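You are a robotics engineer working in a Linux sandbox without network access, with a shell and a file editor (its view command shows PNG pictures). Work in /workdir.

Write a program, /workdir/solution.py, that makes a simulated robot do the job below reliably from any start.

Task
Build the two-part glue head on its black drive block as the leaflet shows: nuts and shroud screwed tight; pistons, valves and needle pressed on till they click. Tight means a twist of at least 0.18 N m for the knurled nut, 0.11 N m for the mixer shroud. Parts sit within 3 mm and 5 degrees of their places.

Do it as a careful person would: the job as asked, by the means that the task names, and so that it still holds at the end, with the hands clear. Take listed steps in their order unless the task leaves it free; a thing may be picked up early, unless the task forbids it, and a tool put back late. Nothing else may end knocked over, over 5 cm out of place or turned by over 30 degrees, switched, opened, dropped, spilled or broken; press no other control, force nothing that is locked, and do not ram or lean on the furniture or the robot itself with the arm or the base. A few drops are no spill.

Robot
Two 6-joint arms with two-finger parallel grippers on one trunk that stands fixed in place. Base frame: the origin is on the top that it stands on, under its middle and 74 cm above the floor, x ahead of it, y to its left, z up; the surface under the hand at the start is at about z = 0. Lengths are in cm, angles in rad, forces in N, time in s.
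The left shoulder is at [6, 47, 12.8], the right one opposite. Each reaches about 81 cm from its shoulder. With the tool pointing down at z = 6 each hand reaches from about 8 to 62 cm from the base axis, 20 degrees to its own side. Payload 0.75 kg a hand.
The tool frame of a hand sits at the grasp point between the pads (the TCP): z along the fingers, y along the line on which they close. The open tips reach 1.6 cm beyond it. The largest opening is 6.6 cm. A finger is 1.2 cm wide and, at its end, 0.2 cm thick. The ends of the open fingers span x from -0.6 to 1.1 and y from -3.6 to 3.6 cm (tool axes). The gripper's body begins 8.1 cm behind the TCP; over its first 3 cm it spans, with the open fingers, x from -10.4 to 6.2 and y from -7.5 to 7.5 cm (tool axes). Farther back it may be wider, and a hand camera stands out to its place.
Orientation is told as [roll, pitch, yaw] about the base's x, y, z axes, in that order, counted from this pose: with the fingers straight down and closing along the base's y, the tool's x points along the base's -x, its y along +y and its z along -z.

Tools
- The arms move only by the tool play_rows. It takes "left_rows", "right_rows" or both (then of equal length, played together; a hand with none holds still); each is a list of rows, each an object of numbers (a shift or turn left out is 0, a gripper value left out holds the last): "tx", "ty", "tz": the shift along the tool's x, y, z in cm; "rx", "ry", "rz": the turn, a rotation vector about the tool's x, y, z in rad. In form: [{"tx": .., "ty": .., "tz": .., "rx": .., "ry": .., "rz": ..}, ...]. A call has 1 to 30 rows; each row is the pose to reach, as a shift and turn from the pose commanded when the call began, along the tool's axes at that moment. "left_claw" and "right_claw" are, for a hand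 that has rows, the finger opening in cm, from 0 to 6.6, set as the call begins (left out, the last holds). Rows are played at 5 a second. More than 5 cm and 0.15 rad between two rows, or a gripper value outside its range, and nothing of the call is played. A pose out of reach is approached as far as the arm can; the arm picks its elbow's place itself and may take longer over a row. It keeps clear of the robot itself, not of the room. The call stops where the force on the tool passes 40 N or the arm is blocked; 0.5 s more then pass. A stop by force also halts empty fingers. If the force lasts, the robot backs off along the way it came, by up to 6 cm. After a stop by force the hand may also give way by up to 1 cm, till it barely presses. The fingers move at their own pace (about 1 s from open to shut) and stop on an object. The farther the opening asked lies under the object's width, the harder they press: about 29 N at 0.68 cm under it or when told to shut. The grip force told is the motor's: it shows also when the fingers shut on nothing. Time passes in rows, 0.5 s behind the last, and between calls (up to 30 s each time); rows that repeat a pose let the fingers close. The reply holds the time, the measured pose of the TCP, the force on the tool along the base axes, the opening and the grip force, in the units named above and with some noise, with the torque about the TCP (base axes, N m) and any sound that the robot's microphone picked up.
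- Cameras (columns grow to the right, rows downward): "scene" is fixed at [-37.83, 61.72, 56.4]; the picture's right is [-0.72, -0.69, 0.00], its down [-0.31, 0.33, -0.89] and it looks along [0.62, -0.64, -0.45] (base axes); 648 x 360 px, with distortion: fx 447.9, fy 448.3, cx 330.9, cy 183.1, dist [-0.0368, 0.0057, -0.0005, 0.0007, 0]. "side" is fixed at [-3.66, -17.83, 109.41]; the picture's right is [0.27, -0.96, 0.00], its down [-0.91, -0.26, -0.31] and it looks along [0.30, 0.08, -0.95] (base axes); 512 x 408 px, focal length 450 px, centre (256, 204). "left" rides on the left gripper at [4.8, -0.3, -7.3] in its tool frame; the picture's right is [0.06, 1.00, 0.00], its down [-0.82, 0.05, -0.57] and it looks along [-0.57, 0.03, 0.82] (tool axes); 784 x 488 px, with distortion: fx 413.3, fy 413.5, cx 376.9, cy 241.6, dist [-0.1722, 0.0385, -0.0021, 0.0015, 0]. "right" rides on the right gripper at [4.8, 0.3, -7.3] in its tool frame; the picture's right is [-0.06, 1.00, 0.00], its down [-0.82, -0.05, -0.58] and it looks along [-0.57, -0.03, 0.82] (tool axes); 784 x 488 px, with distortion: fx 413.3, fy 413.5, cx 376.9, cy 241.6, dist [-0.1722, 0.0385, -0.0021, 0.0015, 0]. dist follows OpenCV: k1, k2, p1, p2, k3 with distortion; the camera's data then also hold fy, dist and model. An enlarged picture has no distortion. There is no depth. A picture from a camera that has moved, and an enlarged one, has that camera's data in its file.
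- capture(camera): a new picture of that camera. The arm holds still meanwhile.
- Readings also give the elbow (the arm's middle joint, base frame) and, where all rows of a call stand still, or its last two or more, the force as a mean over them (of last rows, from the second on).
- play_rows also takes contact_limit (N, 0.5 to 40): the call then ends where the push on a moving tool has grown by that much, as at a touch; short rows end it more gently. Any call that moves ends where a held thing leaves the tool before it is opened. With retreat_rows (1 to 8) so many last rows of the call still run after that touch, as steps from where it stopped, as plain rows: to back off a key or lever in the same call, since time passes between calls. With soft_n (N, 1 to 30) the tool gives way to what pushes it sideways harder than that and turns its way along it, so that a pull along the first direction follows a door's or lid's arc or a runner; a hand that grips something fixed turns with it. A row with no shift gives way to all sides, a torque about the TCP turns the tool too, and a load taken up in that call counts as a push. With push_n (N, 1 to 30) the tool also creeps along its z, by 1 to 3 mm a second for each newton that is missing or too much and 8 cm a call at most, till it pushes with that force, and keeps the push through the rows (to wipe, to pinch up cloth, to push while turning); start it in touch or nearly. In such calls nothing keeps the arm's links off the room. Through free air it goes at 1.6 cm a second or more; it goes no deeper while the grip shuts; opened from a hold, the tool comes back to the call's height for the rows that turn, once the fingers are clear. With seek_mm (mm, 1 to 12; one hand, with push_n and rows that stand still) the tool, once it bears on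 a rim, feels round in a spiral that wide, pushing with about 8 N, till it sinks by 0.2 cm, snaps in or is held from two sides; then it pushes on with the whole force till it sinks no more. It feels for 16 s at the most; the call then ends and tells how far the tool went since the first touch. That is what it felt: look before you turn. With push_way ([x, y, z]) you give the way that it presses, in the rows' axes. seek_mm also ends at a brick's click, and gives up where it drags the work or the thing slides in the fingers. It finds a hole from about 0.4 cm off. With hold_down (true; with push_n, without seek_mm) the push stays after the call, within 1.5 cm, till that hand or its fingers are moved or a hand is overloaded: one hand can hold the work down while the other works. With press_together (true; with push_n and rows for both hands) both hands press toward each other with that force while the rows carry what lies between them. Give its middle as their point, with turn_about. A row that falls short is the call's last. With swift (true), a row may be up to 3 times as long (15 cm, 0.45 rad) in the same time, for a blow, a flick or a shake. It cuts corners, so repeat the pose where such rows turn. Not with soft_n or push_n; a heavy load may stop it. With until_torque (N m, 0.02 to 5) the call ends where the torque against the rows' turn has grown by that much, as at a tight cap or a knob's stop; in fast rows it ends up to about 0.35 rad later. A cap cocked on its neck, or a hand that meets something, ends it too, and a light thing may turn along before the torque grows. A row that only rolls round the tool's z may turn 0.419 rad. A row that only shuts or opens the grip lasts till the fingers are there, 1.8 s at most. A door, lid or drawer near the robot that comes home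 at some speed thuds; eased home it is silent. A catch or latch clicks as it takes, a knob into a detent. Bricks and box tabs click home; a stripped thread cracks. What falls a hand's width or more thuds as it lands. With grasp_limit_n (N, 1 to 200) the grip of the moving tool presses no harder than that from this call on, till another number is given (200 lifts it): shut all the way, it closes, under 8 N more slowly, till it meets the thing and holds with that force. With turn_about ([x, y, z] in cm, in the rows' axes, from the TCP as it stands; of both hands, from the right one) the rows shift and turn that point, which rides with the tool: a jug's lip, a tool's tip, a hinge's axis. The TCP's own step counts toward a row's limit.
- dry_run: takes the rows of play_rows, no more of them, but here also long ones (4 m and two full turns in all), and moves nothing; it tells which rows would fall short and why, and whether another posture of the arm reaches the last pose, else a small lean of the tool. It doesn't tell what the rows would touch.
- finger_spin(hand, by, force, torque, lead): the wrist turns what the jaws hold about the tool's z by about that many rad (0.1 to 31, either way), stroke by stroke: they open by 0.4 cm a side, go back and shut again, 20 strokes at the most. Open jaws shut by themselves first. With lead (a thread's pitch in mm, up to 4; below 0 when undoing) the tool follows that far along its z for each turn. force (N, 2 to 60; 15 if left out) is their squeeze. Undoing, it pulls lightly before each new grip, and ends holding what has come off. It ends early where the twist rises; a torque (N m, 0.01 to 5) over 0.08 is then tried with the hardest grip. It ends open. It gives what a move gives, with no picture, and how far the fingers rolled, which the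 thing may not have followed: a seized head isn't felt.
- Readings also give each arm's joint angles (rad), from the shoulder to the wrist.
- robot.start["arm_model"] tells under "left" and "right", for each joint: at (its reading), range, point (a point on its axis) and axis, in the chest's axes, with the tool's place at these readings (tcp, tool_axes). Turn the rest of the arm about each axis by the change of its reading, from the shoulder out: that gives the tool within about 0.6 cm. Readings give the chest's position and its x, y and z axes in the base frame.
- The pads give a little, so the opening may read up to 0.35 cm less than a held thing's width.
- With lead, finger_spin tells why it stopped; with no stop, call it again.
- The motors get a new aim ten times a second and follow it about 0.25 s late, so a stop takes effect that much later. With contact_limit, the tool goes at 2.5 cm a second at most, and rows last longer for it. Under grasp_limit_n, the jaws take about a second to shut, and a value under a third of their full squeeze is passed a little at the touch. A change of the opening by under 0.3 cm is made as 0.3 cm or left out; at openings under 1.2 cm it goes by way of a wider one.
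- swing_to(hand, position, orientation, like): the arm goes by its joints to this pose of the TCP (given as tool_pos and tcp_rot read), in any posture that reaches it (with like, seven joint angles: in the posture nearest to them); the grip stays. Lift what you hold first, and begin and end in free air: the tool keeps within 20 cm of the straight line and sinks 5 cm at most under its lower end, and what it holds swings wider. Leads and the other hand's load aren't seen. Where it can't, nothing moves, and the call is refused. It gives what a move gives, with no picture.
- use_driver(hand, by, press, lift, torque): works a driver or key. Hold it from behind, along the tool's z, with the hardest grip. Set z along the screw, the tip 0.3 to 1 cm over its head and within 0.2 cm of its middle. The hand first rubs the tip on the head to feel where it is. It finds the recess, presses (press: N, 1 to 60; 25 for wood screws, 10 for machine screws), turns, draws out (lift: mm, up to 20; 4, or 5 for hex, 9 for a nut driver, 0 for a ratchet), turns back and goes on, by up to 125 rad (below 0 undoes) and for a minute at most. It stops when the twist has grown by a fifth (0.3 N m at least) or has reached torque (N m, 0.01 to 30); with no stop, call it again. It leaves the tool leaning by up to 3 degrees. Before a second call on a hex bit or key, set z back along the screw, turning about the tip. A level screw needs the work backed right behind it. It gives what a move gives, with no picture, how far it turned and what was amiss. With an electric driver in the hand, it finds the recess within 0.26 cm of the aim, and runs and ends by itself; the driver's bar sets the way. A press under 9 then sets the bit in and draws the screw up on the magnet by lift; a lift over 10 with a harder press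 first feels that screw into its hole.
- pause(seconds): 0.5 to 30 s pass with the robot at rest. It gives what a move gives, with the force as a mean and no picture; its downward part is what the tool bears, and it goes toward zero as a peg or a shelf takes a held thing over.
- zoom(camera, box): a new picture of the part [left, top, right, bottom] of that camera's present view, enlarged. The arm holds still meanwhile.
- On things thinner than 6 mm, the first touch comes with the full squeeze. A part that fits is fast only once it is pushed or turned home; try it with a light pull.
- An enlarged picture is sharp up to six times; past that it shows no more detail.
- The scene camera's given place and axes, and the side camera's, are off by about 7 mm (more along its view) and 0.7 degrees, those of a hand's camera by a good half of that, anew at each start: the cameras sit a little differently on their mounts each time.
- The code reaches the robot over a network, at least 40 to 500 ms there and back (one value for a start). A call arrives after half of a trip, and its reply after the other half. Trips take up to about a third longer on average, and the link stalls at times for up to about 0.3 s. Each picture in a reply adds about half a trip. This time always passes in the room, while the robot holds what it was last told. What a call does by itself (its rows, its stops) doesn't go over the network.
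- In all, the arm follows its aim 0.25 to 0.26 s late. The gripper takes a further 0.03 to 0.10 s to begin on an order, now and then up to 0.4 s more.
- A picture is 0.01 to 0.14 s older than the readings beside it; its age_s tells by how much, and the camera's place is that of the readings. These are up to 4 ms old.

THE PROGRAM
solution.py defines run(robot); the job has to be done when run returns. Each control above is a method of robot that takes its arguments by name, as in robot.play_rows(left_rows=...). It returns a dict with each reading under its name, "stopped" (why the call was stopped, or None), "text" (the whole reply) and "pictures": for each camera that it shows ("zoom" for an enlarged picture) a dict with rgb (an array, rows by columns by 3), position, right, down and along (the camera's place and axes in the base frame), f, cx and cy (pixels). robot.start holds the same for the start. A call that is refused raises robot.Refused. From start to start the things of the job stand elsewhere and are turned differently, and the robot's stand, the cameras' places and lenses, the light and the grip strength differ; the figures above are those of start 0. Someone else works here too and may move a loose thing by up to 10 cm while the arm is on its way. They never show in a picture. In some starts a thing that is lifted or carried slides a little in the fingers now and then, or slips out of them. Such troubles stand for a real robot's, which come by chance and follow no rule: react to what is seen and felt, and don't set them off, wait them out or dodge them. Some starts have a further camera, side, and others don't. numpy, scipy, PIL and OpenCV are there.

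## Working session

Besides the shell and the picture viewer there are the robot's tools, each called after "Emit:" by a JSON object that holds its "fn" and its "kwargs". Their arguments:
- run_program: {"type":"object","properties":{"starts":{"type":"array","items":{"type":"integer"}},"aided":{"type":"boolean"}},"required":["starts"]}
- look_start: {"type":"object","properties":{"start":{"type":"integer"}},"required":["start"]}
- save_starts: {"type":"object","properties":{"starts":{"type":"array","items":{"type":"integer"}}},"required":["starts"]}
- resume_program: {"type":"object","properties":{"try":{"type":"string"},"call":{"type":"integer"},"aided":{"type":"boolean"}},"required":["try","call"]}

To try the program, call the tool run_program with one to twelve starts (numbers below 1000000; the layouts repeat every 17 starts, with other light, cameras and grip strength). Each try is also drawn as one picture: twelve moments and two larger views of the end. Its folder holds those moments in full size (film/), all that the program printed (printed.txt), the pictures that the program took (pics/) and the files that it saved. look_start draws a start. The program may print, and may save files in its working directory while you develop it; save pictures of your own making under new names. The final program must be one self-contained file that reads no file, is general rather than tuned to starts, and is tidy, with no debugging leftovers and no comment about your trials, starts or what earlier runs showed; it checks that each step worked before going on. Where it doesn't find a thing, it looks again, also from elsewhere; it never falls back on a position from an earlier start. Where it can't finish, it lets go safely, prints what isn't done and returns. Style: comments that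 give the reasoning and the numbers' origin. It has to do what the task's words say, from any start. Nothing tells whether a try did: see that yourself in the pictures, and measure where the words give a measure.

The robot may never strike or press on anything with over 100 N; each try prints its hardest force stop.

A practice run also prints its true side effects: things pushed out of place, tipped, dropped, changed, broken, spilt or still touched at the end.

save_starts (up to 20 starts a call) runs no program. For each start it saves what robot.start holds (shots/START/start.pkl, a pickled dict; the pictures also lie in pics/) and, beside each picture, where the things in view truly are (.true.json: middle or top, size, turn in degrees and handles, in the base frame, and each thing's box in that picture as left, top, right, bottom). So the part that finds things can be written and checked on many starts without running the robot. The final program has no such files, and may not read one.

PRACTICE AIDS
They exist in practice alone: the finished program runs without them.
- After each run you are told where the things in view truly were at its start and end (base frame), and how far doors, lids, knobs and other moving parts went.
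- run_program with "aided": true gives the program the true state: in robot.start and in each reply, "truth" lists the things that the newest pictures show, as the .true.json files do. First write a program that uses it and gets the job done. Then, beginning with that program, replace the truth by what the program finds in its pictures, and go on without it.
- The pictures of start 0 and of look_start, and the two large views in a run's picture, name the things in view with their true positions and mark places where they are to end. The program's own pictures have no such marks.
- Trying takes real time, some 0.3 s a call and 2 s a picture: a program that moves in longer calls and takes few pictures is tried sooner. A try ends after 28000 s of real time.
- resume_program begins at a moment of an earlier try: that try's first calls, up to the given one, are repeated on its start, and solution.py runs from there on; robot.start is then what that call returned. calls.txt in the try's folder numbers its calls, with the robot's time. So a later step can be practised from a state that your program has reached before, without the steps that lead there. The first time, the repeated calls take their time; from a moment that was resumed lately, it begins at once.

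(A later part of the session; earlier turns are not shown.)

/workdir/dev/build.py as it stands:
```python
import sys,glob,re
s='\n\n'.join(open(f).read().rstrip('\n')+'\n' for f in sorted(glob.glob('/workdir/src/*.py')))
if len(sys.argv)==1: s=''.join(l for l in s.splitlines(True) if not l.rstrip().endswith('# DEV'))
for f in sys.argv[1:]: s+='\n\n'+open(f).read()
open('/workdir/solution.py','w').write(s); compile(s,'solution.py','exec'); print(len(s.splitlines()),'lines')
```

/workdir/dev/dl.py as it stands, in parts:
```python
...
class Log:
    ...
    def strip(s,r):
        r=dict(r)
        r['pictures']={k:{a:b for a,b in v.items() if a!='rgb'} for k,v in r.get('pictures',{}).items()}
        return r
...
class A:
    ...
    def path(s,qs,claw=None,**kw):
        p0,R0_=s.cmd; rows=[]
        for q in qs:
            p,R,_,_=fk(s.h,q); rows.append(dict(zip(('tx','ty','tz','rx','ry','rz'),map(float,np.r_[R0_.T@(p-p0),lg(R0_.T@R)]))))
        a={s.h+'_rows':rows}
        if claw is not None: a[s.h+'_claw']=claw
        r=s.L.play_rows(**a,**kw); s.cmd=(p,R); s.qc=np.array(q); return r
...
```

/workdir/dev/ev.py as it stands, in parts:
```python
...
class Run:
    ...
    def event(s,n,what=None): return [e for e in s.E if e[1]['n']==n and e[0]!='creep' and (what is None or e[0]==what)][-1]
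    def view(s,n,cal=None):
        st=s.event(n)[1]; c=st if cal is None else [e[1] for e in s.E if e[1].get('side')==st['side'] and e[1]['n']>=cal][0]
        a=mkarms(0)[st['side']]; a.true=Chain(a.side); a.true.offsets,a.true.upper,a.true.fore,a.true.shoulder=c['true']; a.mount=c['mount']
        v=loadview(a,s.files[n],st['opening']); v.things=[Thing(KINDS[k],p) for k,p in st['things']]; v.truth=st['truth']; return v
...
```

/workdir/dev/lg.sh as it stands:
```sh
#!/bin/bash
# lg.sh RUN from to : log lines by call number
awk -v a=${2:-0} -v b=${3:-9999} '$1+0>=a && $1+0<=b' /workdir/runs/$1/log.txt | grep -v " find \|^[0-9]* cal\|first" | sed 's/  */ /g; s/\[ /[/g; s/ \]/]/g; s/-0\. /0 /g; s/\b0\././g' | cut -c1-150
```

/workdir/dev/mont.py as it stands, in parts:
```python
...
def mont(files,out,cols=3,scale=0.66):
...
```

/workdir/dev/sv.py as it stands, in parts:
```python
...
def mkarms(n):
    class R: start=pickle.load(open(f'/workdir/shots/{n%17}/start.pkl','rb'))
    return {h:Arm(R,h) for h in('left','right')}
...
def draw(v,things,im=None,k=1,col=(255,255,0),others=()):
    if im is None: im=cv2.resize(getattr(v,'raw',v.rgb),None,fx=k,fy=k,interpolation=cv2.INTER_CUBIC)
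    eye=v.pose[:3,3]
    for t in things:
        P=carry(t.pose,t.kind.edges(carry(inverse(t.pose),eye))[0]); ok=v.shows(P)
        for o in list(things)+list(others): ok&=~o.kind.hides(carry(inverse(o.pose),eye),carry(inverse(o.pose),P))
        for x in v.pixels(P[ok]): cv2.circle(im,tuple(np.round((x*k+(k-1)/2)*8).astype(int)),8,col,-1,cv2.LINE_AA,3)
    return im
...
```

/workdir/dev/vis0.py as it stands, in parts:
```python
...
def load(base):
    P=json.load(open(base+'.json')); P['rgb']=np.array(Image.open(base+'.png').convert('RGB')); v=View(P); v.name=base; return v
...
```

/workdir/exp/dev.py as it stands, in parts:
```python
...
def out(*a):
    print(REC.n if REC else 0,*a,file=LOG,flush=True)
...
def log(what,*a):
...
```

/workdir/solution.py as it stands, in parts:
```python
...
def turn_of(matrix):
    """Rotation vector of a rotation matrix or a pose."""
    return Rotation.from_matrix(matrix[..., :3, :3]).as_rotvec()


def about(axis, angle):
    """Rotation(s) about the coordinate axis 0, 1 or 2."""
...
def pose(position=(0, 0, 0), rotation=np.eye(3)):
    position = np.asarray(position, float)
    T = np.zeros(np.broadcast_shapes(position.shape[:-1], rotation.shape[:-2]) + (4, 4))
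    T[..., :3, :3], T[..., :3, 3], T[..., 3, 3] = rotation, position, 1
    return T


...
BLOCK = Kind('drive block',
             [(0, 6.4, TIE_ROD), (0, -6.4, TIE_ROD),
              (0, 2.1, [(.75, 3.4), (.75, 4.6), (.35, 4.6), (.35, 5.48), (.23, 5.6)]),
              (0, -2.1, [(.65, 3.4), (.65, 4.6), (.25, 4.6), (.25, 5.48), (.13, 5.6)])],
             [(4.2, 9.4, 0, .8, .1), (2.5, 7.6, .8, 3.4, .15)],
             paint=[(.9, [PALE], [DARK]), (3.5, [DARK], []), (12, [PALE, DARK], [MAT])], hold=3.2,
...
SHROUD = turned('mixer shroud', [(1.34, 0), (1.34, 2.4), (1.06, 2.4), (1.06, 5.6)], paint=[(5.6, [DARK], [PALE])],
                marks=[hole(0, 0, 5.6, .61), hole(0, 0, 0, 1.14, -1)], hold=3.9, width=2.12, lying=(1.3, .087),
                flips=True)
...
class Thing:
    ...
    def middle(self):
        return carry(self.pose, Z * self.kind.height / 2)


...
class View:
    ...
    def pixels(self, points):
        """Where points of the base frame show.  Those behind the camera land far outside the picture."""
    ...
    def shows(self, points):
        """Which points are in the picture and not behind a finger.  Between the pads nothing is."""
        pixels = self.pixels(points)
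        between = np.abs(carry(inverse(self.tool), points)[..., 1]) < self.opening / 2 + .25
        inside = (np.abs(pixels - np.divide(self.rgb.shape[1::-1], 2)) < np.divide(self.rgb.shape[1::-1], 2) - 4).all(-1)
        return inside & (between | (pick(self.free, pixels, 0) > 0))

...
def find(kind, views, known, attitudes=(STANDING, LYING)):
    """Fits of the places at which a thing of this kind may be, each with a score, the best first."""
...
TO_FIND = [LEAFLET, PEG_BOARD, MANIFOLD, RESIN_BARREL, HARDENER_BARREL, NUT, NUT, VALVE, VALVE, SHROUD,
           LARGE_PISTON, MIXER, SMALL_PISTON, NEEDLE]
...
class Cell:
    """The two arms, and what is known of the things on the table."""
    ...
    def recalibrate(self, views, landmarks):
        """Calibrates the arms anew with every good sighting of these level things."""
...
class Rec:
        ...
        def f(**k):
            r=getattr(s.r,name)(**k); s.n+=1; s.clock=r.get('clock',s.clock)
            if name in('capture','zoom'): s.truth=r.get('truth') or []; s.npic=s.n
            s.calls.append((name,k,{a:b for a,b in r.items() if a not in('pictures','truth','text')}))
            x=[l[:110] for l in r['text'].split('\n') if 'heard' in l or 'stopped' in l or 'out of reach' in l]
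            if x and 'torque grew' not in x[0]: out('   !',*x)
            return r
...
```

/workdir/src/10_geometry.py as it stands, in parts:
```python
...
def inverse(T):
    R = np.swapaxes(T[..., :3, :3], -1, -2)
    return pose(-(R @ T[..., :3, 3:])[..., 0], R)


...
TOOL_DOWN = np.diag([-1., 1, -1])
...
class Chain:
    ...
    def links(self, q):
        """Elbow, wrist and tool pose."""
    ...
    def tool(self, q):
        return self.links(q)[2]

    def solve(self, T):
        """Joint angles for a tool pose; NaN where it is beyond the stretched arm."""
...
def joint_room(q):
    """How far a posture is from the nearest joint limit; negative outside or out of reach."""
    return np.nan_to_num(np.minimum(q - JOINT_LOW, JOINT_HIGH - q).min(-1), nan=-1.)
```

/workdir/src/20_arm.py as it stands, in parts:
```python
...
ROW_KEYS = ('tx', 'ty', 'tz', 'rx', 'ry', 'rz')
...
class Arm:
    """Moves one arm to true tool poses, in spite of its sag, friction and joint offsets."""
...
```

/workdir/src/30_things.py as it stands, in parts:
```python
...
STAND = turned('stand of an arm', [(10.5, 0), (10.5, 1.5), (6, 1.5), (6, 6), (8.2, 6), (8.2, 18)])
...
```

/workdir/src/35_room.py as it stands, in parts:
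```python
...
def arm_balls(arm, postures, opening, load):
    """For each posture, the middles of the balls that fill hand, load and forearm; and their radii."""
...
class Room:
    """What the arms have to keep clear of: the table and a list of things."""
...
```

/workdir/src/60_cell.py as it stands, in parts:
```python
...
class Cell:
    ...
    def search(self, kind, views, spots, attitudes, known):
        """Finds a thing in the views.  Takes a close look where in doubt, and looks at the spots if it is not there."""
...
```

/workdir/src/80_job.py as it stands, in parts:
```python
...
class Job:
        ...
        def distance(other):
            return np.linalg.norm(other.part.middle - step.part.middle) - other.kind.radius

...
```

View /tmp/a.png

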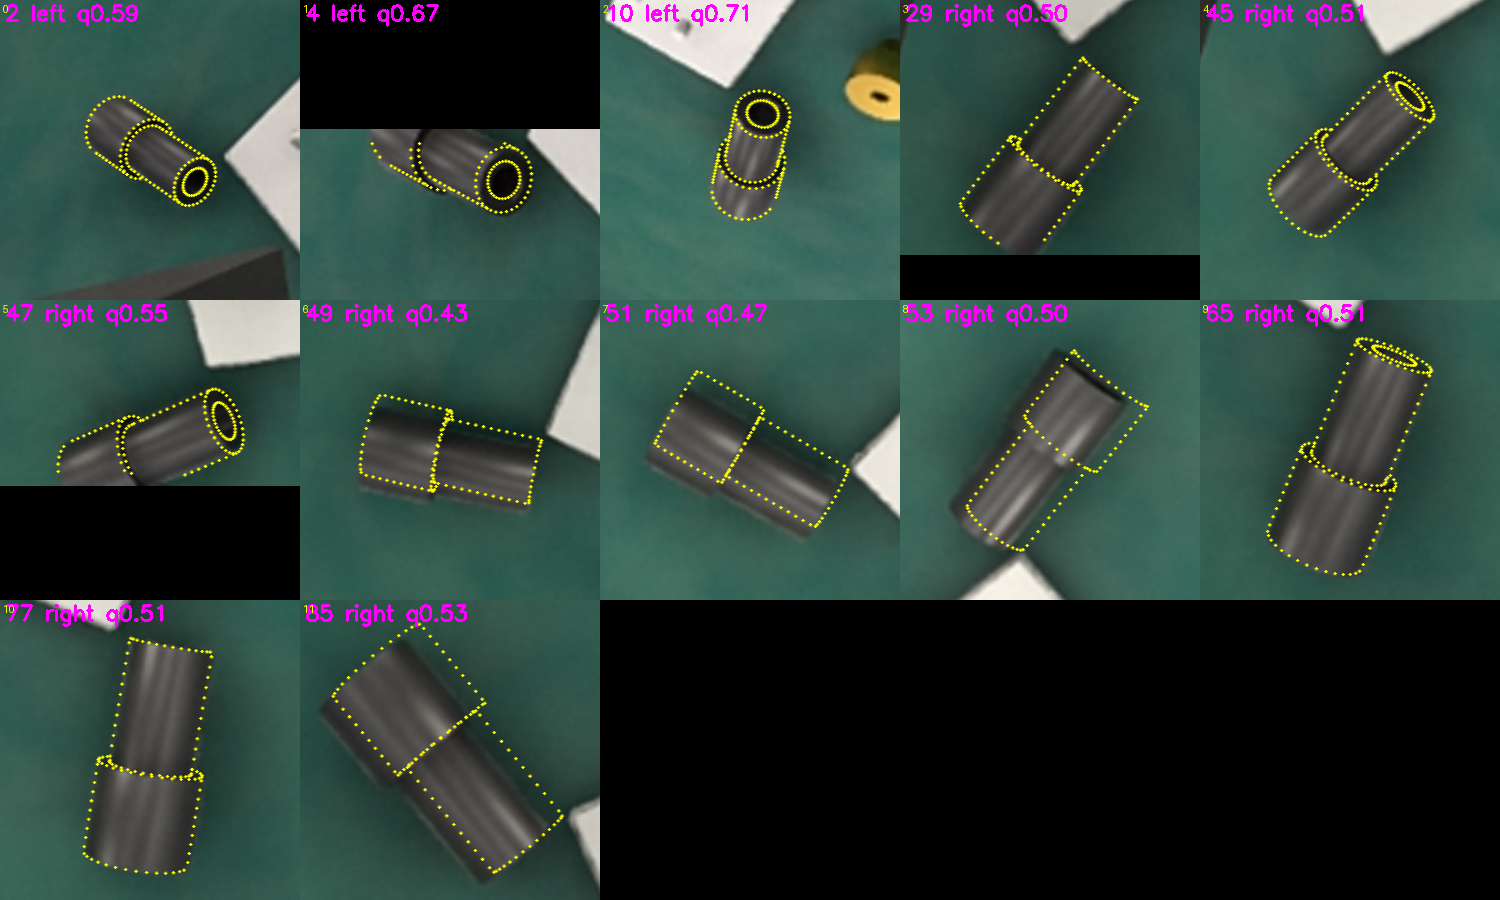

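```bash
cd /workdir/dev && cat > rc.py <<'E'
from ev import *
import solution as S
r=Run(sys.argv[1]); last=int(sys.argv[2])
pics=[e[1]['n'] for e in r.E if e[0]=='picture']
A=mkarms(0); V=[]
for n in pics:
    if n>last: break
    st=r.event(n)[1]
    v=r.view(n,cal=[p for p in pics if r.event(p)[1]['side']==st['side']][-1]); v.n=n
    a=A[st['side']]; a.true,a.mount=v.arm.true,v.arm.mount; v.arm=a; V.append(v)
things=r.view(last).things
cell=Cell.__new__(Cell); cell.things=things; block=[t for t in things if t.kind is BLOCK][0]
S.log=lambda w,*a: print(w,len(a[0]),np.percentile(a[0],[50,90,100]))
for a in A.values(): print(a.side,np.degrees(a.true.offsets))
land=[t for t in things if t.kind in TO_FIND and t.pose[2,2]>.99 and t.pose[2,3]<.3]
for t in land: t.pose=pose(t.pose[:3,3]*[1,1,0],about(2,turn_of(t.pose)[2]))
for i in range(2):
    t0=time.time(); cell.recalibrate(V,[block]+land); print(time.time()-t0)
    for a in A.values(): print(a.side,np.degrees(a.true.offsets))
    fits=find(SHROUD,V[14:],things); print([(round(f.score,2),round(f.quality,2),round(f.colour,2)) for f in fits[:3]])
T=Thing(SHROUD,fits[0].pose); ims=[]
for v in V:
    if v.shows(T.middle[None])[0]:
        p=v.pixels(T.middle[None])[0].astype(int)*3
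        im=draw(v,[T],k=3); im=cv2.copyMakeBorder(im,150,150,150,150,0)[p[1]:p[1]+300,p[0]:p[0]+300].copy()
        cv2.putText(im,'%d %s'%(v.n,v.arm.side),(5,20),0,.7,(255,0,255),2); ims.append(im); print(v.n,v.q)
mont(ims,'/tmp/a.png',6,.8)
E
OMP_NUM_THREADS=1 python3 rc.py 029_start5 85
```

```text
left [ 1.34  0.36 -0.81 -0.13 -1.31 -0.42]
right [-0.65  0.27 -0.7  -0.59  2.88 -0.56]
recal 133 [0.76 1.98 3.83]
1.9522390365600586
left [ 1.25  0.17 -0.81 -0.08 -1.25 -0.45]
right [-0.77 -0.26 -0.4  -0.62  3.17 -0.68]
[(np.float64(0.94), np.float64(0.47), np.float64(0.94)), (np.float64(0.94), np.float64(0.47), np.float64(0.94)), (np.float64(0.62), np.float64(0.26), np.float64(0.71))]
recal 136 [0.73 1.99 3.95]
2.0953590869903564
left [ 1.27  0.12 -0.78 -0.07 -1.23 -0.44]
right [-0.79 -0.16 -0.39 -0.59  3.19 -0.7 ]
[(np.float64(0.94), np.float64(0.48), np.float64(0.93)), (np.float64(0.94), np.float64(0.48), np.float64(0.93)), (np.float64(0.94), np.float64(0.47), np.float64(0.93))]
2 [ 0.78 -0.05  1.55  0.78  1.45  1.43]
4 [ 1.18 -0.17  1.95  0.21  0.92  1.63]
10 [ 0.91  0.19  1.46  0.23  1.67 -0.3 ]
29 [ 0.59 -0.15  1.64  0.91  1.58  1.22]
45 [0.79 0.53 0.66 0.68 2.07 1.67]
47 [1.07 0.31 1.13 0.69 1.9  1.58]
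49 [ 1.27 -0.27  1.77  0.34  2.06  1.05]
51 [ 1.04 -0.24  1.71 -0.08  2.07  0.31]
53 [ 0.84 -0.2   1.73 -0.62  1.49 -1.59]
65 [ 0.66 -0.14  1.81  0.71  1.35  1.47]
77 [ 0.51 -0.16  1.82  0.54  1.29  1.54]
85 [ 0.88  0.11  1.56 -0.21  1.9  -0.24]
```

View /tmp/a.png

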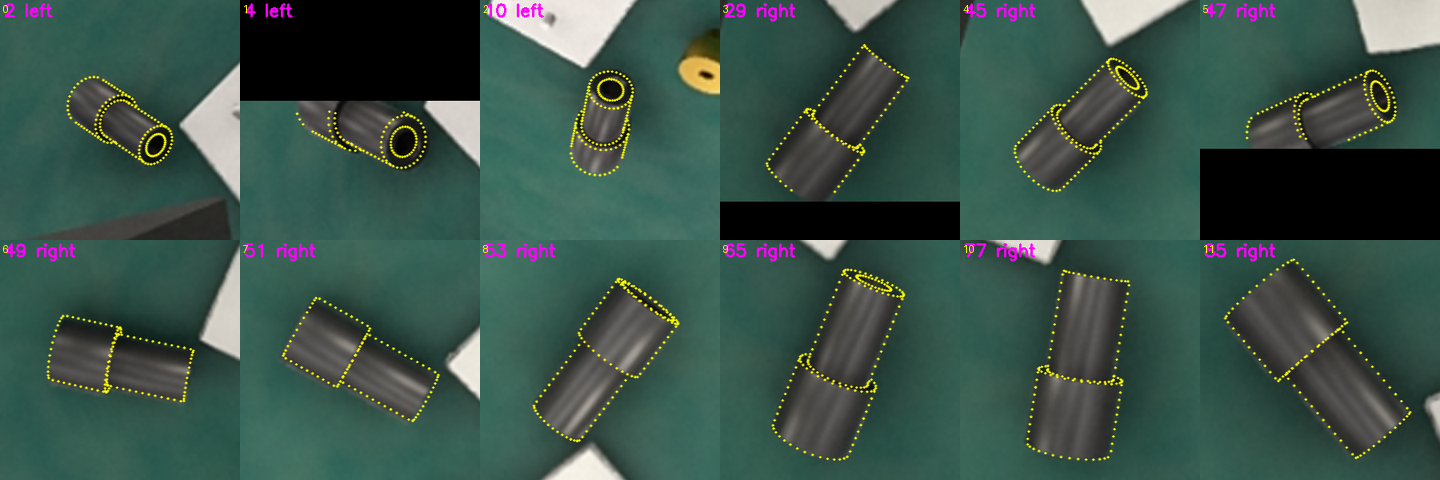

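```bash
cd /workdir && dev/lg.sh 029_start2 86 260 | cut -c1-125 | grep -v "entry\|down\|anchor" | head -70
```

```text
87 before q .71 a 48 [-.01 -.03 -.01] [0 . -.] err [-.01 -.19 -.1] tilt 0/0 
87 flipped q .84 a 37 [0 0 -.01] [. . .] err [-.01 -.19 -.11] tilt 180/0 
87 PLAN large piston [12.13 36.81 .79] left lean -140 cost 17.7 (6.5 .8) ('lay', array([31.41, 36.7]))
89 before q .82 a 35 [-.01 . -.01] [. . .] err [-.01 -.19 -.11] tilt 180/0 
89 flipped q .70 a 46 [. 0 .01] [. . .] err [-.01 -.19 -.11] tilt 0/0 
90 ! left hand out of reach, approached as far as the arm can: row 1 (row 1: the arm would meet the robot's body; s
90 TROUBLE Trouble('the hand met something')
90 PLAN large piston [12.12 36.81 .79] left lean -140 cost 18.2 (7.0 .8) ('lay', array([31.41, 36.7]))
92 before q .82 a 35 [0 . -.] [. . -.] err [-.02 -.18 -.11] tilt 180/0 
92 flipped q .71 a 46 [. 0 .01] [. . .] err [-.01 -.19 -.1] tilt 0/0 
93 ! left hand out of reach, approached as far as the arm can: row 1 (row 1: the arm would meet the robot's body; s
93 TROUBLE Trouble('the hand met something')
93 PLAN large piston [12.12 36.82 .79] left lean -140 cost 18.3 (7.1 .8) ('lay', array([31.41, 36.7]))
94 ! left hand out of reach, approached as far as the arm can: row 1 (row 1: the arm would meet the robot's body; s
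94 TROUBLE Trouble('the hand was stopped on its way')
94 PLAN large piston [12.12 36.82 .79] left lean -140 cost 19.2 (7.5 .8) ('lay', array([31.41, 36.7]))
96 before q .83 a 35 [.01 . -.] [. . -.] err [0 -.18 -.11] tilt 180/0 
96 flipped q .72 a 45 [. 0 .01] [. . .] err [. -.18 -.11] tilt 0/0 
100 gripped 2.59 [.04 -.02 .14] B 3
103 in hand q .52 a 37 [-.07 .02 .01] [-.1 -.7 -.1] err [-.2 -.2 -.12] tilt 89/95 
110 PLAN large piston [31. 36. 1.36] left lean 55 cost 3.6 (.9 1.4) seat
113 before q .62 a 74 [.08 .26 -.06] [. -8.6 -.1] err [-.14 -.14 -.1] tilt 81/90 
113 flipped q .62 a 68 [.02 0 -.02] [0 .7 -.3] err [-.13 -.13 -.12] tilt 99/90 
121 gripped 2.6 [-.02 -.02 -.07] B 0
124 in hand q .58 a 79 [.13 .01 .1] [.2 -.8 .3] err [-.03 .05 -.1] tilt 1/172 
134 shove [.08 -.06 1.09] [-.3 .2] B 16 2.58 
134 TROUBLE Trouble('it did not go in')
138 in hand q .58 a 79 [. . -.] [.1 .1 .1] err [-.04 .03 -.] tilt 0/173 
146 shove [.01 -.05 1.05] [-.4 .8] B 15 2.58 
146 TROUBLE Trouble('it did not go in')
150 in hand q .59 a 79 [. . -.01] [0 . -.1] err [.01 .02 -.05] tilt 0/173 
161 shove [.04 -.11 1.04] [-.5 .] B 10 2.58 
161 TROUBLE Trouble('it did not go in')
165 in hand q .59 a 79 [0 . .] [0 -.1 -.] err [.02 -.01 -.06] tilt 1/173 
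177 shove [.08 -.05 1.1] [-.4 -.] B 14 2.58 
177 TROUBLE Trouble('it did not go in')
190 TROUBLE Trouble('it does not go in')
190 PLAN large piston [31.18 35.8 1.3] left lean 45 cost 3.7 (1.9 1.1) seat
192 before q .57 a 73 [.03 .51 -.05] [. 2.8 -1.1] err [-.11 -.12 -.15] tilt 84/90 
192 flipped q .78 a 69 [-.01 0 -.] [0 -6.3 -.1] err [-.12 -.13 -.15] tilt 90/90 
192 PLAN large piston [31.61 35.51 1.25] left lean -55 cost 4.6 (1.8 1.6) seat
194 before q .85 a 56 [-.03 -.01 .07] [. -.6 .2] err [-.12 -.16 -.08] tilt 89/90 
194 flipped q .71 a 60 [-.11 . .06] [. -2.9 .] err [-.06 -.06 -.01] tilt 88/90 
198 gripped 2.6 [-.02 -.04 .13] B 2
202 in hand q .65 a 60 [-.08 .01 .02] [-.1 .1 .2] err [.01 0 -.16] tilt 0/1 
214 press 9 [.09 .01 .11] [.1 -.2] B 11 2.6 
215 ! heard: snap
215 press 12 [.12 -.03 .02] [. -.3] B 16 2.6 CLICK
218 DONE large piston 408.6
218 PLAN small piston [14.16 23.54 .81] left lean 0 cost 2.4 (.7 1.2) seat
220 before q .70 a 62 [-.03 -.02 .] [0 0 .] err [. -.17 -.09] tilt 0/0 
220 flipped q .75 a 55 [0 . .] [0 0 .] err [. -.16 -.08] tilt 180/0 
225 gripped 1.81 [.09 -.13 -.06] B -1
228 in hand q .70 a 78 [.16 .01 .04] [0 -.5 -.] err [-.01 -.01 -.12] tilt 1/0 
236 ! heard: snap
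236 press 9 [.06 .02 -.06] [.1 -.4] B 11 1.81 CLICK
239 DONE small piston 444.1
239 PLAN resin barrel [22.21 39.48 2.47] left lean 0 cost 1.6 (.2 1.4) seat
241 before q .63 a 83 [.01 .01 -.09] [0 -.1 -.] err [-.04 -.13 -.12] tilt 0/0 
246 gripped 3.49 [.02 .11 -.04] B -4
249 in hand q .65 a 89 [-.07 .02 .04] [.2 0 .] err [.03 -.05 -.12] tilt 0/0 
```

```bash
cd /workdir && dev/lg.sh 029_start10 95 330 | cut -c1-125 | grep -v "flipped\|before q .[5-9]" | head -70
```

```text
96 recal 208 [.47 1.28 4.03]
96 surveyed at 204.0 block [24.87 7.33] cpu 58
96 PLAN large piston [22.75 29.26 .81] left lean 0 cost 1.7 (.7 .6) seat
103 gripped 2.58 [-.09 .08 .04] B 1
106 in hand q .70 a 80 [-.11 .03 -.06] [-.4 -1. -.] err [-.07 .01 -.1] tilt 2/1 
106 anchor q .48 a 182 [-.13 .02 -.02] [.1 .2 .2] 
111 entry [-.09 -.11 1.28] [.9 .7] B -0 2.58 
112 entry [.03 .01 1.01] [1.3 .7] B 1 2.58 
113 down [.03 -.01 .57] [-.1 -.2] B -7 2.58 
114 press 9 [-.01 -.03 .01] [-.2 -.2] B 3 2.58 
115 press 12 [-.03 -.03 -.01] [-.2 -.2] B 15 2.58 
116 ! heard: snap
120 seated q .66 a 66 [-.03 . -.4] [-.8 -.3 -.] err [-.03 .01 -.09] tilt 1/0 c .97
126 push 7 [.04 .06 -.05] [.3 -.2] B 10 .0 
127 push 10 [.03 .06 -.06] [.3 -.2] B 15 .0 
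128 push 13 [.03 .05 -.06] [. -.3] B 18 .0 
129 push 16 [.03 .05 -.06] [. -.3] B 21 .0 
130 push 19 [.03 .05 -.06] [.3 -.3] B 23 .0 
131 push 22 [.03 .06 -.07] [.3 -.3] B 26 .0 
132 push 25 [.02 .05 -.07] [.3 -.3] B 30 .0 
133 push 28 [.02 .05 -.07] [.3 -.3] B 33 .0 
135 TROUBLE Trouble('it did not click')
137 seated q .67 a 69 [-.01 -.02 -.39] [-1.2 -.4 .] err [-.02 . -.08] tilt 1/0 c .97
142 push 7 [.02 . -.06] [-.1 .] B 9 .0 
143 push 10 [.02 . -.06] [0 -.1] B 9 .0 
144 push 13 [.02 . -.08] [0 -.] B 15 .0 
145 push 16 [.02 . -.08] [0 -.] B 18 .0 
146 push 19 [.02 . -.08] [0 -.] B 22 .0 
147 push 22 [.02 -.01 -.08] [0 -.1] B 25 .0 
148 push 25 [.02 0 -.08] [0 -.1] B 30 .0 
149 push 28 [.01 -.01 -.08] [-.1 -.1] B 31 .0 
151 TROUBLE Trouble('it did not click')
151 PLAN large piston [24.86 9.43 5.81] left lean 12 cost 1.8 (.6 .9) seat
153 before q .43 a 46 [-.12 .15 .04] [. . .] err [-.12 .15 .35] tilt 0/0 
160 gripped 2.58 [-.09 -.16 -.18] B 2
161 ! heard: pop
163 in hand q .68 a 60 [-.24 .02 .5] [.2 -1.3 .] err [-.06 .02 -.22] tilt 2/0 
163 anchor q .47 a 203 [.05 .01 .1] [.2 -.3 -.2] 
171 entry [-.04 .07 1.23] [-1.6 -.6] B -8 2.58 
172 entry [.07 -.05 1.01] [-2.2 -.8] B -9 2.58 
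173 down [-.09 -.08 .46] [0 -.1] B 0 2.58 
174 press 9 [-.09 -.09 .13] [.2 -.] B 8 2.58 
175 ! heard: snap
175 press 12 [-.07 -.1 .] [-.2 -.2] B 15 2.58 CLICK
178 DONE large piston 331.0
178 PLAN small piston [9.92 .36 .81] left lean 24 cost 3.4 (1.6 .9) seat
180 PLAN small piston [9.91 .36 .82] left lean 125 cost 15.9 (3.9 1.3) ('lay', array([24.19, 27.]))
183 PLAN small piston [9.81 .31 .74] left lean 24 cost 3.5 (1.8 .9) seat
186 PLAN small piston [9.9 .38 .79] left lean 125 cost 17.5 (5.5 1.3) ('lay', array([24.19, 27.]))
189 PLAN small piston [9.85 .3 .75] left lean 24 cost 3.5 (1.7 .9) seat
192 PLAN small piston [9.89 .37 .79] left lean 125 cost 17.5 (5.4 1.3) ('lay', array([24.19, 27.]))
195 PLAN small piston [9.83 .3 .76] left lean 24 cost 3.5 (1.7 .9) seat
198 PLAN small piston [9.89 .36 .8] left lean 125 cost 16.9 (4.9 1.3) ('lay', array([24.19, 27.]))
201 PLAN small piston [9.83 .31 .76] left lean 24 cost 3.5 (1.7 .9) seat
204 PLAN small piston [9.9 .37 .8] left lean 125 cost 17.0 (5.0 1.3) ('lay', array([24.19, 27.]))
207 PLAN small piston [9.86 .32 .77] left lean 24 cost 3.5 (1.7 .9) seat
210 PLAN small piston [9.88 .4 .8] left lean 125 cost 17.0 (5.0 1.3) ('lay', array([24.19, 27.]))
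213 PLAN small piston [9.82 .31 .74] left lean 24 cost 3.5 (1.8 .9) seat
216 PLAN small piston [9.9 .38 .78] left lean 125 cost 17.6 (5.6 1.3) ('lay', array([24.19, 27.]))
219 PLAN small piston [9.83 .3 .75] left lean 24 cost 3.5 (1.8 .9) seat
222 PLAN small piston [9.89 .38 .78] left lean 125 cost 17.9 (5.8 1.3) ('lay', array([24.19, 27.]))
224 PLAN small piston [9.86 .36 .77] left lean 24 cost 3.5 (1.7 .9) seat
226 PLAN small piston [9.87 .36 .81] left lean 125 cost 16.7 (4.6 1.3) ('lay', array([24.19, 27.]))
228 PLAN small piston [9.9 .33 .78] left lean 24 cost 3.5 (1.7 .9) seat
230 PLAN small piston [9.88 .38 .81] left lean 125 cost 16.4 (4.4 1.3) ('lay', array([24.19, 27.]))
233 PLAN small piston [9.86 .28 .77] left lean 24 cost 3.5 (1.7 .9) seat
235 PLAN small piston [9.89 .37 .81] left lean 125 cost 16.6 (4.5 1.3) ('lay', array([24.19, 27.]))
237 PLAN small piston [9.88 .3 .76] left lean 24 cost 3.5 (1.7 .9) seat
239 PLAN small piston [9.9 .37 .79] left lean 125 cost 17.4 (5.3 1.3) ('lay', array([24.19, 27.]))
241 PLAN small piston [9.86 .27 .76] left lean 24 cost 3.5 (1.8 .9) seat
```

```bash
cd /workdir/dev && cat > body.py <<'E'
from ev import *
for d in sorted(glob.glob('/workdir/runs/02[5-9]_*')+glob.glob('/workdir/runs/03*')):
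    try: L=[l for l in open(d+'/log.txt') if 'out of reach' in l]
    except: continue
    if not L: continue
    r=Run(os.path.basename(d))
    for l in L[:3]:
        n=int(l.split()[0]); name,k,rep=r.calls[n-1]; side='left' if 'left_rows' in k else 'right'
        a=mkarms(0)[side]; q=np.delete(rep[side+'_joint angles'],2); e,w,T=a.chain.links(q)
        pts,rad=arm_balls(a,q,rep[side+'_opening'],None); dist=Room([Thing(STAND,pose([6,-47*a.chain.mirror,0]))]).distance(pts,20.)[0]-rad; i=dist.argmin()
        print(d[-11:],n,side,q,'tcp',T[:3,3],'z',T[:3,2],'wrist',w,'near %.1f'%dist[i],pts[0,i],rad[i],l[60:130].strip()[:40])
E
OMP_NUM_THREADS=1 python3 body.py; python3 -c "
from ev import *
r=Run('029_start14'); print(r.calls[121][2].get('stopped'))
"; grep -A3 "^122\|play_rows" /workdir/runs/029_start14/calls.txt | sed -n 1,3p | cut -c1-300
```

```text
027_start10 183 left [ 1.27 -0.45  2.61  0.23  1.11  0.9 ] tcp [ 6.62 31.36  6.4 ] z [-0.23  0.04 -0.97] wrist [11.13 30.52 25.85] near -0.0 [ 9.65 37.03 15.5 ] 2.2 m can: row 13 (row 13: the arm would mee
027_start10 186 left [ 1.26 -0.4   2.65  0.24  1.02  0.86] tcp [ 6.77 31.36  4.55] z [-0.23  0.04 -0.97] wrist [11.33 30.56 23.98] near 0.0 [ 9.84 37.04 13.62] 2.2 m can: row 2 (row 2: the arm would meet 
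027_start10 189 left [ 1.27 -0.41  2.65  0.24  1.01  0.89] tcp [ 6.7  31.29  4.54] z [-0.22  0.03 -0.98] wrist [11.05 30.61 24.03] near -0.0 [ 9.65 37.03 13.62] 2.2 m can: row 2 (row 2: the arm would meet 
029_start14 122 left [ 0.58 -0.    2.58  0.76  1.3  -2.66] tcp [ 9.59 28.78  5.53] z [-0.74 -0.32 -0.6 ] wrist [24.35 35.08 17.43] near 1.8 [13.51 37.08 11.88] 2.2 m can: row 24 (row 24: the arm would mee
029_start14 123 left [ 0.57  0.    2.59  0.76  1.3  -2.66] tcp [ 9.55 28.86  5.39] z [-0.74 -0.32 -0.6 ] wrist [24.3  35.16 17.3 ] near 1.7 [13.45 37.15 11.77] 2.2 m can: row 1 (row 1: the arm would meet 
029_start14 136 left [ 0.57  0.    2.59  0.76  1.3  -2.67] tcp [ 9.6  28.99  5.43] z [-0.74 -0.32 -0.59] wrist [24.39 35.29 17.3 ] near 1.6 [13.52 37.28 11.8 ] 2.2 m can: row 23 (row 23: the arm would mee
/029_start2 90 left [ 1.04  0.02  2.42 -0.    1.39  0.02] tcp [12.7  35.61  4.27] z [-0.32  0.55 -0.77] wrist [19.1  24.59 19.66] near 2.3 [10.   35.32  3.24] 0.1 can: row 1 (row 1: the arm would meet th
/029_start2 93 left [ 1.03  0.02  2.42 -0.    1.4   0.01] tcp [12.83 35.72  4.37] z [-0.33  0.55 -0.77] wrist [19.37 24.69 19.7 ] near 2.3 [10.12 35.43  3.36] 0.1 can: row 1 (row 1: the arm would meet th
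/029_start2 94 left [ 1.03  0.02  2.42 -0.    1.39  0.01] tcp [12.81 35.74  4.32] z [-0.33  0.55 -0.77] wrist [19.34 24.73 19.66] near 2.3 [10.11 35.45  3.31] 0.1 can: row 1 (row 1: the arm would meet th
None
1 2.2 s play_rows
2 3.8 s play_rows
3 3.9 s capture
```

```bash
cd /workdir && cat > exp/body.py <<'E'
import pickle,re
def log(*a): pass
def run(robot):
    arm=Arm(robot,'left'); rng=np.random.default_rng(int(abs(robot.start['left_tool_pos'][0])*100)); out=[]; shown=0
    room=Room([Thing(STAND,pose([6,47,0]),0)])
    while len(out)<220:
        r,a=rng.uniform(9,20),rng.uniform(-1.9,.2); p=np.array([6+r*np.cos(a),47+r*np.sin(a),rng.uniform(.3,3)])
        R=about(2,rng.uniform(0,6.28))@about(1,rng.uniform(0,1.)**1.3)@about(2,rng.uniform(0,6.28))@TOOL_DOWN
        u=np.array([np.cos(a),np.sin(a),0]); 
        Ts=np.array([pose(p+u*d,R) for d in np.linspace(7,-3,21)]); q=arm.solve(Ts); ok=joint_room(q)>0
        n=ok.argmin() if not ok.all() else 21
        if n<8: continue
        q=q[:n]; 
        if np.abs(np.diff(q,axis=0)).max()>.3: continue
        pts,rad=arm_balls(arm,q,6.6,None); d=(room.distance(pts,20.)-rad).min(1)
        if d[-1]>1 or d[0]<2.5: continue
        path=np.r_[np.linspace(arm.q,q[0],10)[1:-1]+np.outer(np.sin(np.linspace(.3,2.8,8)),[0,-.1,-.2,0,0,0]),q]
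        steps=inverse(arm.chain.tool(arm.q))@arm.chain.tool(path)
        try: rep=robot.dry_run(left_rows=[dict(zip(ROW_KEYS,map(float,row))) for row in np.c_[steps[:,:3,3],turn_of(steps)]])
        except robot.Refused as e: print(e); continue
        if shown<2: print(rep['text'][:500]); shown+=1
        out.append((q,rep['text']))
    pickle.dump(out,open('body.pkl','wb'))
E
python3 dev/build.py exp/body.py
```

```text
1992 lines
```

Emit:
{"fn": "run_program", "kwargs": {"starts": [0,1], "aided": true}}

```text
start 0: the program ran to its end; ended at 23 s after 220 calls; force stops 0; side effects: none; picture: runs/030_start0/film.png
truly, at the start (base frame, cm): resin barrel middle [3.7, 22.8, 2.5], turned 87.0 degrees; hardener barrel middle [39.4, -3.7, 2.5], turned 37.0 degrees; manifold middle [31.8, 17.0, 3.0], turned -30.0 degrees; mixer tube middle [20.6, -0.2, 4.2], turned 5.0 degrees; large piston middle [32.2, -3.3, 0.9], turned -14.0 degrees; small piston middle [40.1, -13.2, 0.9], turned 108.0 degrees; knurled nut middle [32.6, 25.5, 1.1], turned 178.0 degrees; check valve middle [12.2, -10.3, 0.7], turned -27.0 degrees; knurled nut middle [36.8, -38.8, 1.1], turned 77.0 degrees; check valve middle [41.3, 3.7, 0.7], turned -66.0 degrees; mixer shroud middle [12.1, -18.7, 1.4], turned -157.0 degrees; dosing needle middle [32.4, -23.1, 1.4], turned 67.0 degrees; parts box middle [61.7, 38.4, 2.3], turned -87.0 degrees; peg board middle [30.2, -23.2, 0.9], turned -69.0 degrees; push fitting middle [57.1, -45.3, 1.8], turned -94.0 degrees; push fitting middle [57.1, -50.3, 1.8], turned -89.0 degrees
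truly, at the end (base frame, cm): resin barrel middle [3.7, 22.8, 2.5], turned 87.0 degrees; hardener barrel middle [39.4, -3.7, 2.5], turned 37.0 degrees; manifold middle [31.8, 17.0, 3.0], turned -30.0 degrees; mixer tube middle [20.6, -0.2, 4.2], turned 5.0 degrees; large piston middle [32.2, -3.3, 0.9], turned -14.0 degrees; small piston middle [40.1, -13.2, 0.9], turned 108.0 degrees; knurled nut middle [32.6, 25.5, 1.1], turned 178.0 degrees; check valve middle [12.2, -10.3, 0.7], turned -27.0 degrees; knurled nut middle [36.8, -38.8, 1.1], turned 77.0 degrees; check valve middle [41.3, 3.7, 0.7], turned -66.0 degrees; mixer shroud middle [12.1, -18.7, 1.4], turned -157.0 degrees; dosing needle middle [32.4, -23.1, 1.4], turned 67.0 degrees; parts box middle [61.7, 38.4, 2.3], turned -87.0 degrees; peg board middle [30.2, -23.2, 0.9], turned -69.0 degrees; push fitting middle [57.1, -45.3, 1.8], turned -94.0 degrees; push fitting middle [57.1, -50.3, 1.8], turned -89.0 degrees
left hand would fall short: row 28, 29 (row 28: the arm would meet the robot's body; short by 0.4 cm and 0.0 rad; no clear posture reaches the last pose from here; it does with the tool turned by [0.07, 0.244, 0.0] rad about the base axes)
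left hand would fall short: row 20, 21, 22, 23, 24, 25, 26, 27, 28, 29 (row 20: the arm would meet the robot's body; short by 0.6 cm and 0.0 rad; no clear posture reaches the last pose from here)

start 1: the program ran to its end; ended at 34 s after 220 calls; force stops 0; side effects: none; picture: runs/030_start1/film.png
truly, at the start (base frame, cm): resin barrel middle [24.3, 27.1, 2.5], turned 97.0 degrees; hardener barrel middle [27.6, -9.9, 2.5], turned -47.0 degrees; manifold middle [36.1, 24.6, 3.0], turned -119.0 degrees; mixer tube middle [16.4, 0.7, 3.4], turned 49.0 degrees; large piston middle [37.3, 3.2, 0.9], turned 49.0 degrees; small piston middle [21.5, -24.3, 0.9], turned -148.0 degrees; knurled nut middle [13.5, 18.4, 1.1], turned 78.0 degrees; check valve middle [37.5, -28.0, 0.7], turned -54.0 degrees; knurled nut middle [13.3, -29.0, 1.1], turned -14.0 degrees; check valve middle [9.0, 2.0, 0.7], turned 77.0 degrees; mixer shroud middle [21.8, -13.3, 1.4], turned 55.0 degrees; dosing needle middle [39.3, 9.0, 0.6], turned -179.0 degrees; push fitting middle [57.1, -45.4, 1.8], turned -92.0 degrees; push fitting middle [57.1, -40.3, 1.8], turned -89.0 degrees; leaflet middle [54.3, 7.5, 13.3], turned -94.0 degrees; push fitting middle [57.1, -35.3, 1.8], turned -94.0 degrees
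truly, at the end (base frame, cm): resin barrel middle [24.3, 27.1, 2.5], turned 97.0 degrees; hardener barrel middle [27.6, -9.9, 2.5], turned -47.0 degrees; manifold middle [36.1, 24.6, 3.0], turned -119.0 degrees; mixer tube middle [16.4, 0.7, 3.4], turned 49.0 degrees; large piston middle [37.3, 3.2, 0.9], turned 49.0 degrees; small piston middle [21.5, -24.3, 0.9], turned -148.0 degrees; knurled nut middle [13.5, 18.4, 1.1], turned 78.0 degrees; check valve middle [37.5, -28.0, 0.7], turned -54.0 degrees; knurled nut middle [13.3, -29.0, 1.1], turned -14.0 degrees; check valve middle [9.0, 2.0, 0.7], turned 77.0 degrees; mixer shroud middle [21.8, -13.3, 1.4], turned 55.0 degrees; dosing needle middle [39.3, 9.0, 0.6], turned -179.0 degrees; push fitting middle [57.1, -45.4, 1.8], turned -92.0 degrees; push fitting middle [57.1, -40.3, 1.8], turned -89.0 degrees; leaflet middle [54.3, 7.5, 13.3], turned -94.0 degrees; push fitting middle [57.1, -35.3, 1.8], turned -94.0 degrees
left hand would fall short: row 27, 28, 29 (row 27: the arm would meet the robot's body; short by 0.8 cm and 0.0 rad; no clear posture reaches the last pose from here)
left hand would fall short: row 20, 21, 22, 23, 24, 25, 26, 27, 28, 29 (row 20: the arm would meet the robot's body; short by 0.8 cm and 0.0 rad; no clear posture reaches the last pose from here)
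```

```bash
cd /workdir/dev && cat > body2.py <<'E'
from ev import *
import re
a=mkarms(0)['left']; OK=[];BAD=[]
for s in 0,1:
    for q,t in pickle.load(open(f'/workdir/runs/030_start{s}/body.pkl','rb')):
        m=re.search(r'\(row (\d+): ([^;]*)',t)
        if not m: OK+=list(q); continue
        k=int(m[1])-9
        if 'body' not in m[2] or k<1: continue
        OK+=list(q[:k]); BAD.append(q[k])
OK,BAD=np.array(OK),np.array(BAD); print(len(OK),len(BAD))
def dist(things,Q):
    pts,rad=arm_balls(a,Q,6.6,None); d=Room(things).distance(pts,20.)-rad; i=d.argmin(1); return d.min(1),pts[np.arange(len(Q)),i],rad[i],i
if __name__=='__main__':
    d,p,r,i=dist([Thing(STAND,pose([6,47,0]),.25)],BAD); print(np.percentile(d,[0,10,25,50,75,90,100]))
    for j in np.argsort(-d)[:25]:
        v=p[j]-[6,47,0]; print('%.1f'%d[j],v,'r %.1f ang %.2f waist %.2f'%(np.hypot(*v[:2]),np.arctan2(v[1],v[0]),-BAD[j,0]),r[j],i[j],BAD[j])
    d,*_=dist([Thing(STAND,pose([6,47,0]),.25)],OK); print(np.percentile(d,[0,1,10,25]))
E
OMP_NUM_THREADS=1 python3 body2.py
```

```text
4868 383
[-4.59 -0.85  0.01  0.84  1.44  1.9   2.84]
2.8 [10.06 -4.55  4.43] r 11.0 ang -0.42 waist -0.10 0.1 32 [ 0.1   0.23  2.34  0.17  1.44 -1.42]
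2.5 [11.45 -6.45 11.56] r 13.1 ang -0.51 waist -0.82 2.2 71 [ 0.82 -0.34  2.68  0.05  0.84  0.64]
2.5 [11.1  -7.66  2.1 ] r 13.5 ang -0.60 waist -0.78 0.31500000000000006 14 [ 0.78 -0.33  2.71  0.01  0.78  0.63]
2.5 [11.84  4.39  6.88] r 12.6 ang 0.36 waist 0.45 1.7 72 [-0.45 -0.14  2.71  0.56  0.88 -1.32]
2.4 [12.12  3.23  6.07] r 12.5 ang 0.26 waist 0.51 1.7 72 [-0.51  0.12  2.62  0.69  1.24 -1.61]
2.3 [ 9.66 -7.87  6.94] r 12.5 ang -0.68 waist -0.30 1.7 72 [ 0.3  -0.12  2.74  0.84  0.85 -1.11]
2.2 [10.97 -5.68  7.13] r 12.4 ang -0.48 waist 0.08 1.7 72 [-0.08 -0.04  2.76  0.97  0.92 -1.03]
2.2 [11.75 -5.71  1.71] r 13.1 ang -0.45 waist -0.92 0.13888888888888887 33 [ 0.92 -0.11  2.58 -0.27  1.01 -1.91]
2.2 [11.06 -7.11  2.44] r 13.2 ang -0.57 waist -1.16 0.42000000000000004 46 [ 1.16  0.11  2.55 -0.63  1.21 -0.14]
2.1 [ 4.24 -9.99  5.47] r 10.9 ang -1.17 waist -0.65 0.31500000000000006 44 [ 0.65  0.23  2.43  0.37  1.41 -1.83]
2.1 [ 8.87 -9.18 10.77] r 12.8 ang -0.80 waist -0.45 2.2 66 [ 0.45 -0.35  2.72  0.02  0.75 -0.73]
2.1 [10.31 -7.52 10.74] r 12.8 ang -0.63 waist -0.20 2.2 66 [ 0.2   0.15  2.59  0.68  1.21 -1.96]
2.1 [ 8.64 -9.62  2.07] r 12.9 ang -0.84 waist -0.18 0.13888888888888887 35 [ 0.18 -0.03  2.58  0.41  1.08 -1.38]
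2.1 [11.87 -5.46  1.91] r 13.1 ang -0.43 waist -0.58 0.2409090909090909 11 [ 0.58 -0.19  2.61 -0.09  0.9   1.22]
2.1 [ 9.5  -8.51  8.17] r 12.8 ang -0.73 waist -0.63 2.2 60 [ 0.63 -0.06  2.64  0.58  0.91 -2.78]
2.1 [  7.22 -10.48  10.64] r 12.7 ang -0.97 waist -0.73 2.2 66 [ 0.73 -0.33  2.7  -0.17  0.8  -0.56]
2.1 [10.62 -7.   11.33] r 12.7 ang -0.58 waist -0.27 2.2 66 [ 0.27 -0.3   2.68  0.06  0.81 -0.93]
2.1 [ 9.21 -5.98  3.64] r 11.0 ang -0.58 waist -0.85 0.1 2 [ 0.85  0.05  2.43 -0.15  1.29  1.42]
2.1 [  6.22 -11.07  11.03] r 12.7 ang -1.06 waist -0.43 2.2 66 [ 0.43 -0.24  2.77  0.69  0.8  -1.48]
2.0 [10.89 -1.71  6.58] r 11.0 ang -0.16 waist 0.39 0.5549999999999999 18 [-0.39  0.22  2.48  0.38  1.36  1.57]
2.0 [10.05 -7.71 12.  ] r 12.7 ang -0.65 waist -1.09 2.2 60 [ 1.09 -0.09  2.62 -0.44  1.02 -1.74]
2.0 [11.94 -4.22  9.31] r 12.7 ang -0.34 waist -0.27 2.2 71 [ 0.27 -0.11  2.62  0.48  0.93  0.59]
2.0 [11.44 -5.87  2.71] r 12.9 ang -0.47 waist -0.89 0.42000000000000004 47 [ 0.89 -0.12  2.63 -0.52  1.01 -0.18]
2.0 [11.74  3.14  6.48] r 12.2 ang 0.26 waist 0.61 1.7 72 [-0.61  0.14  2.63  0.73  1.14 -1.2 ]
2.0 [11.82  4.48 10.49] r 12.6 ang 0.36 waist 0.20 2.2 71 [-0.2  -0.24  2.66  0.    0.76  1.12]
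[-4.37 -2.15  0.77  2.  ]
```

```bash
cd /workdir/dev && cat > body3.py <<'E'
from body2 import *
def polar(Q):
    pts,rad=arm_balls(a,Q,6.6,None); v=pts-[6,47,0]; return v,rad
vb,rad=polar(BAD); vo,_=polar(OK)
# free space: the least radius reached by OK postures per angle and height
ang=np.arctan2(vo[...,1],vo[...,0]); rr=np.hypot(vo[...,0],vo[...,1])-rad
print('z   ',*['%5.1f'%x for x in np.arange(-2.2,.7,.3)])
for z in (0,1.5,3,4.5,6,8,10,12,14,16,18,20):
    print('%4.1f'%z,*['%5.1f'%(np.sort(np.r_[rr[(abs(ang-x)<.15)&(abs(vo[...,2]-z-.75)<.9)],[99]*3])[1]) for x in np.arange(-2.2,.7,.3)])
E
OMP_NUM_THREADS=1 python3 body3.py
```

```text
4868 383
z     -2.2  -1.9  -1.6  -1.3  -1.0  -0.7  -0.4  -0.1   0.2   0.5
 0.0  99.0  12.3  10.1  10.3   9.6  10.8   9.1  10.3   9.7  11.0
 1.5  99.0  11.7  10.1  10.0   9.8  11.0  10.4  10.3  10.2  11.2
 3.0  99.0  11.7  10.3  10.3  10.8  11.1  11.0  10.6  10.7  11.8
 4.5  99.0  11.6  10.8  10.4  10.2  11.1  11.0  10.2  10.8  11.8
 6.0  99.0  13.4  11.2   9.8  10.6  11.1  10.6  10.2  10.6  11.9
 8.0  99.0  14.7  10.4  10.3   9.7   9.6   8.1   9.4  10.0  11.4
10.0  99.0  99.0   9.4   8.1   8.5   8.2   7.0   7.4   8.7  10.4
12.0  99.0  11.4  10.8   9.0   9.1   4.8   6.9   5.5   4.8   5.9
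14.0  99.0  99.0  13.7   9.9   7.0   5.1   6.5   4.6   9.5   9.1
16.0  99.0  99.0  99.0   9.1  10.5   8.3   9.0  10.6   5.8  10.5
18.0  99.0  99.0  99.0   9.1  10.6   8.8   8.3   8.8   9.4  12.4
20.0  99.0  99.0  99.0   7.6   7.9   8.9   5.2   8.1   8.2   9.3
```

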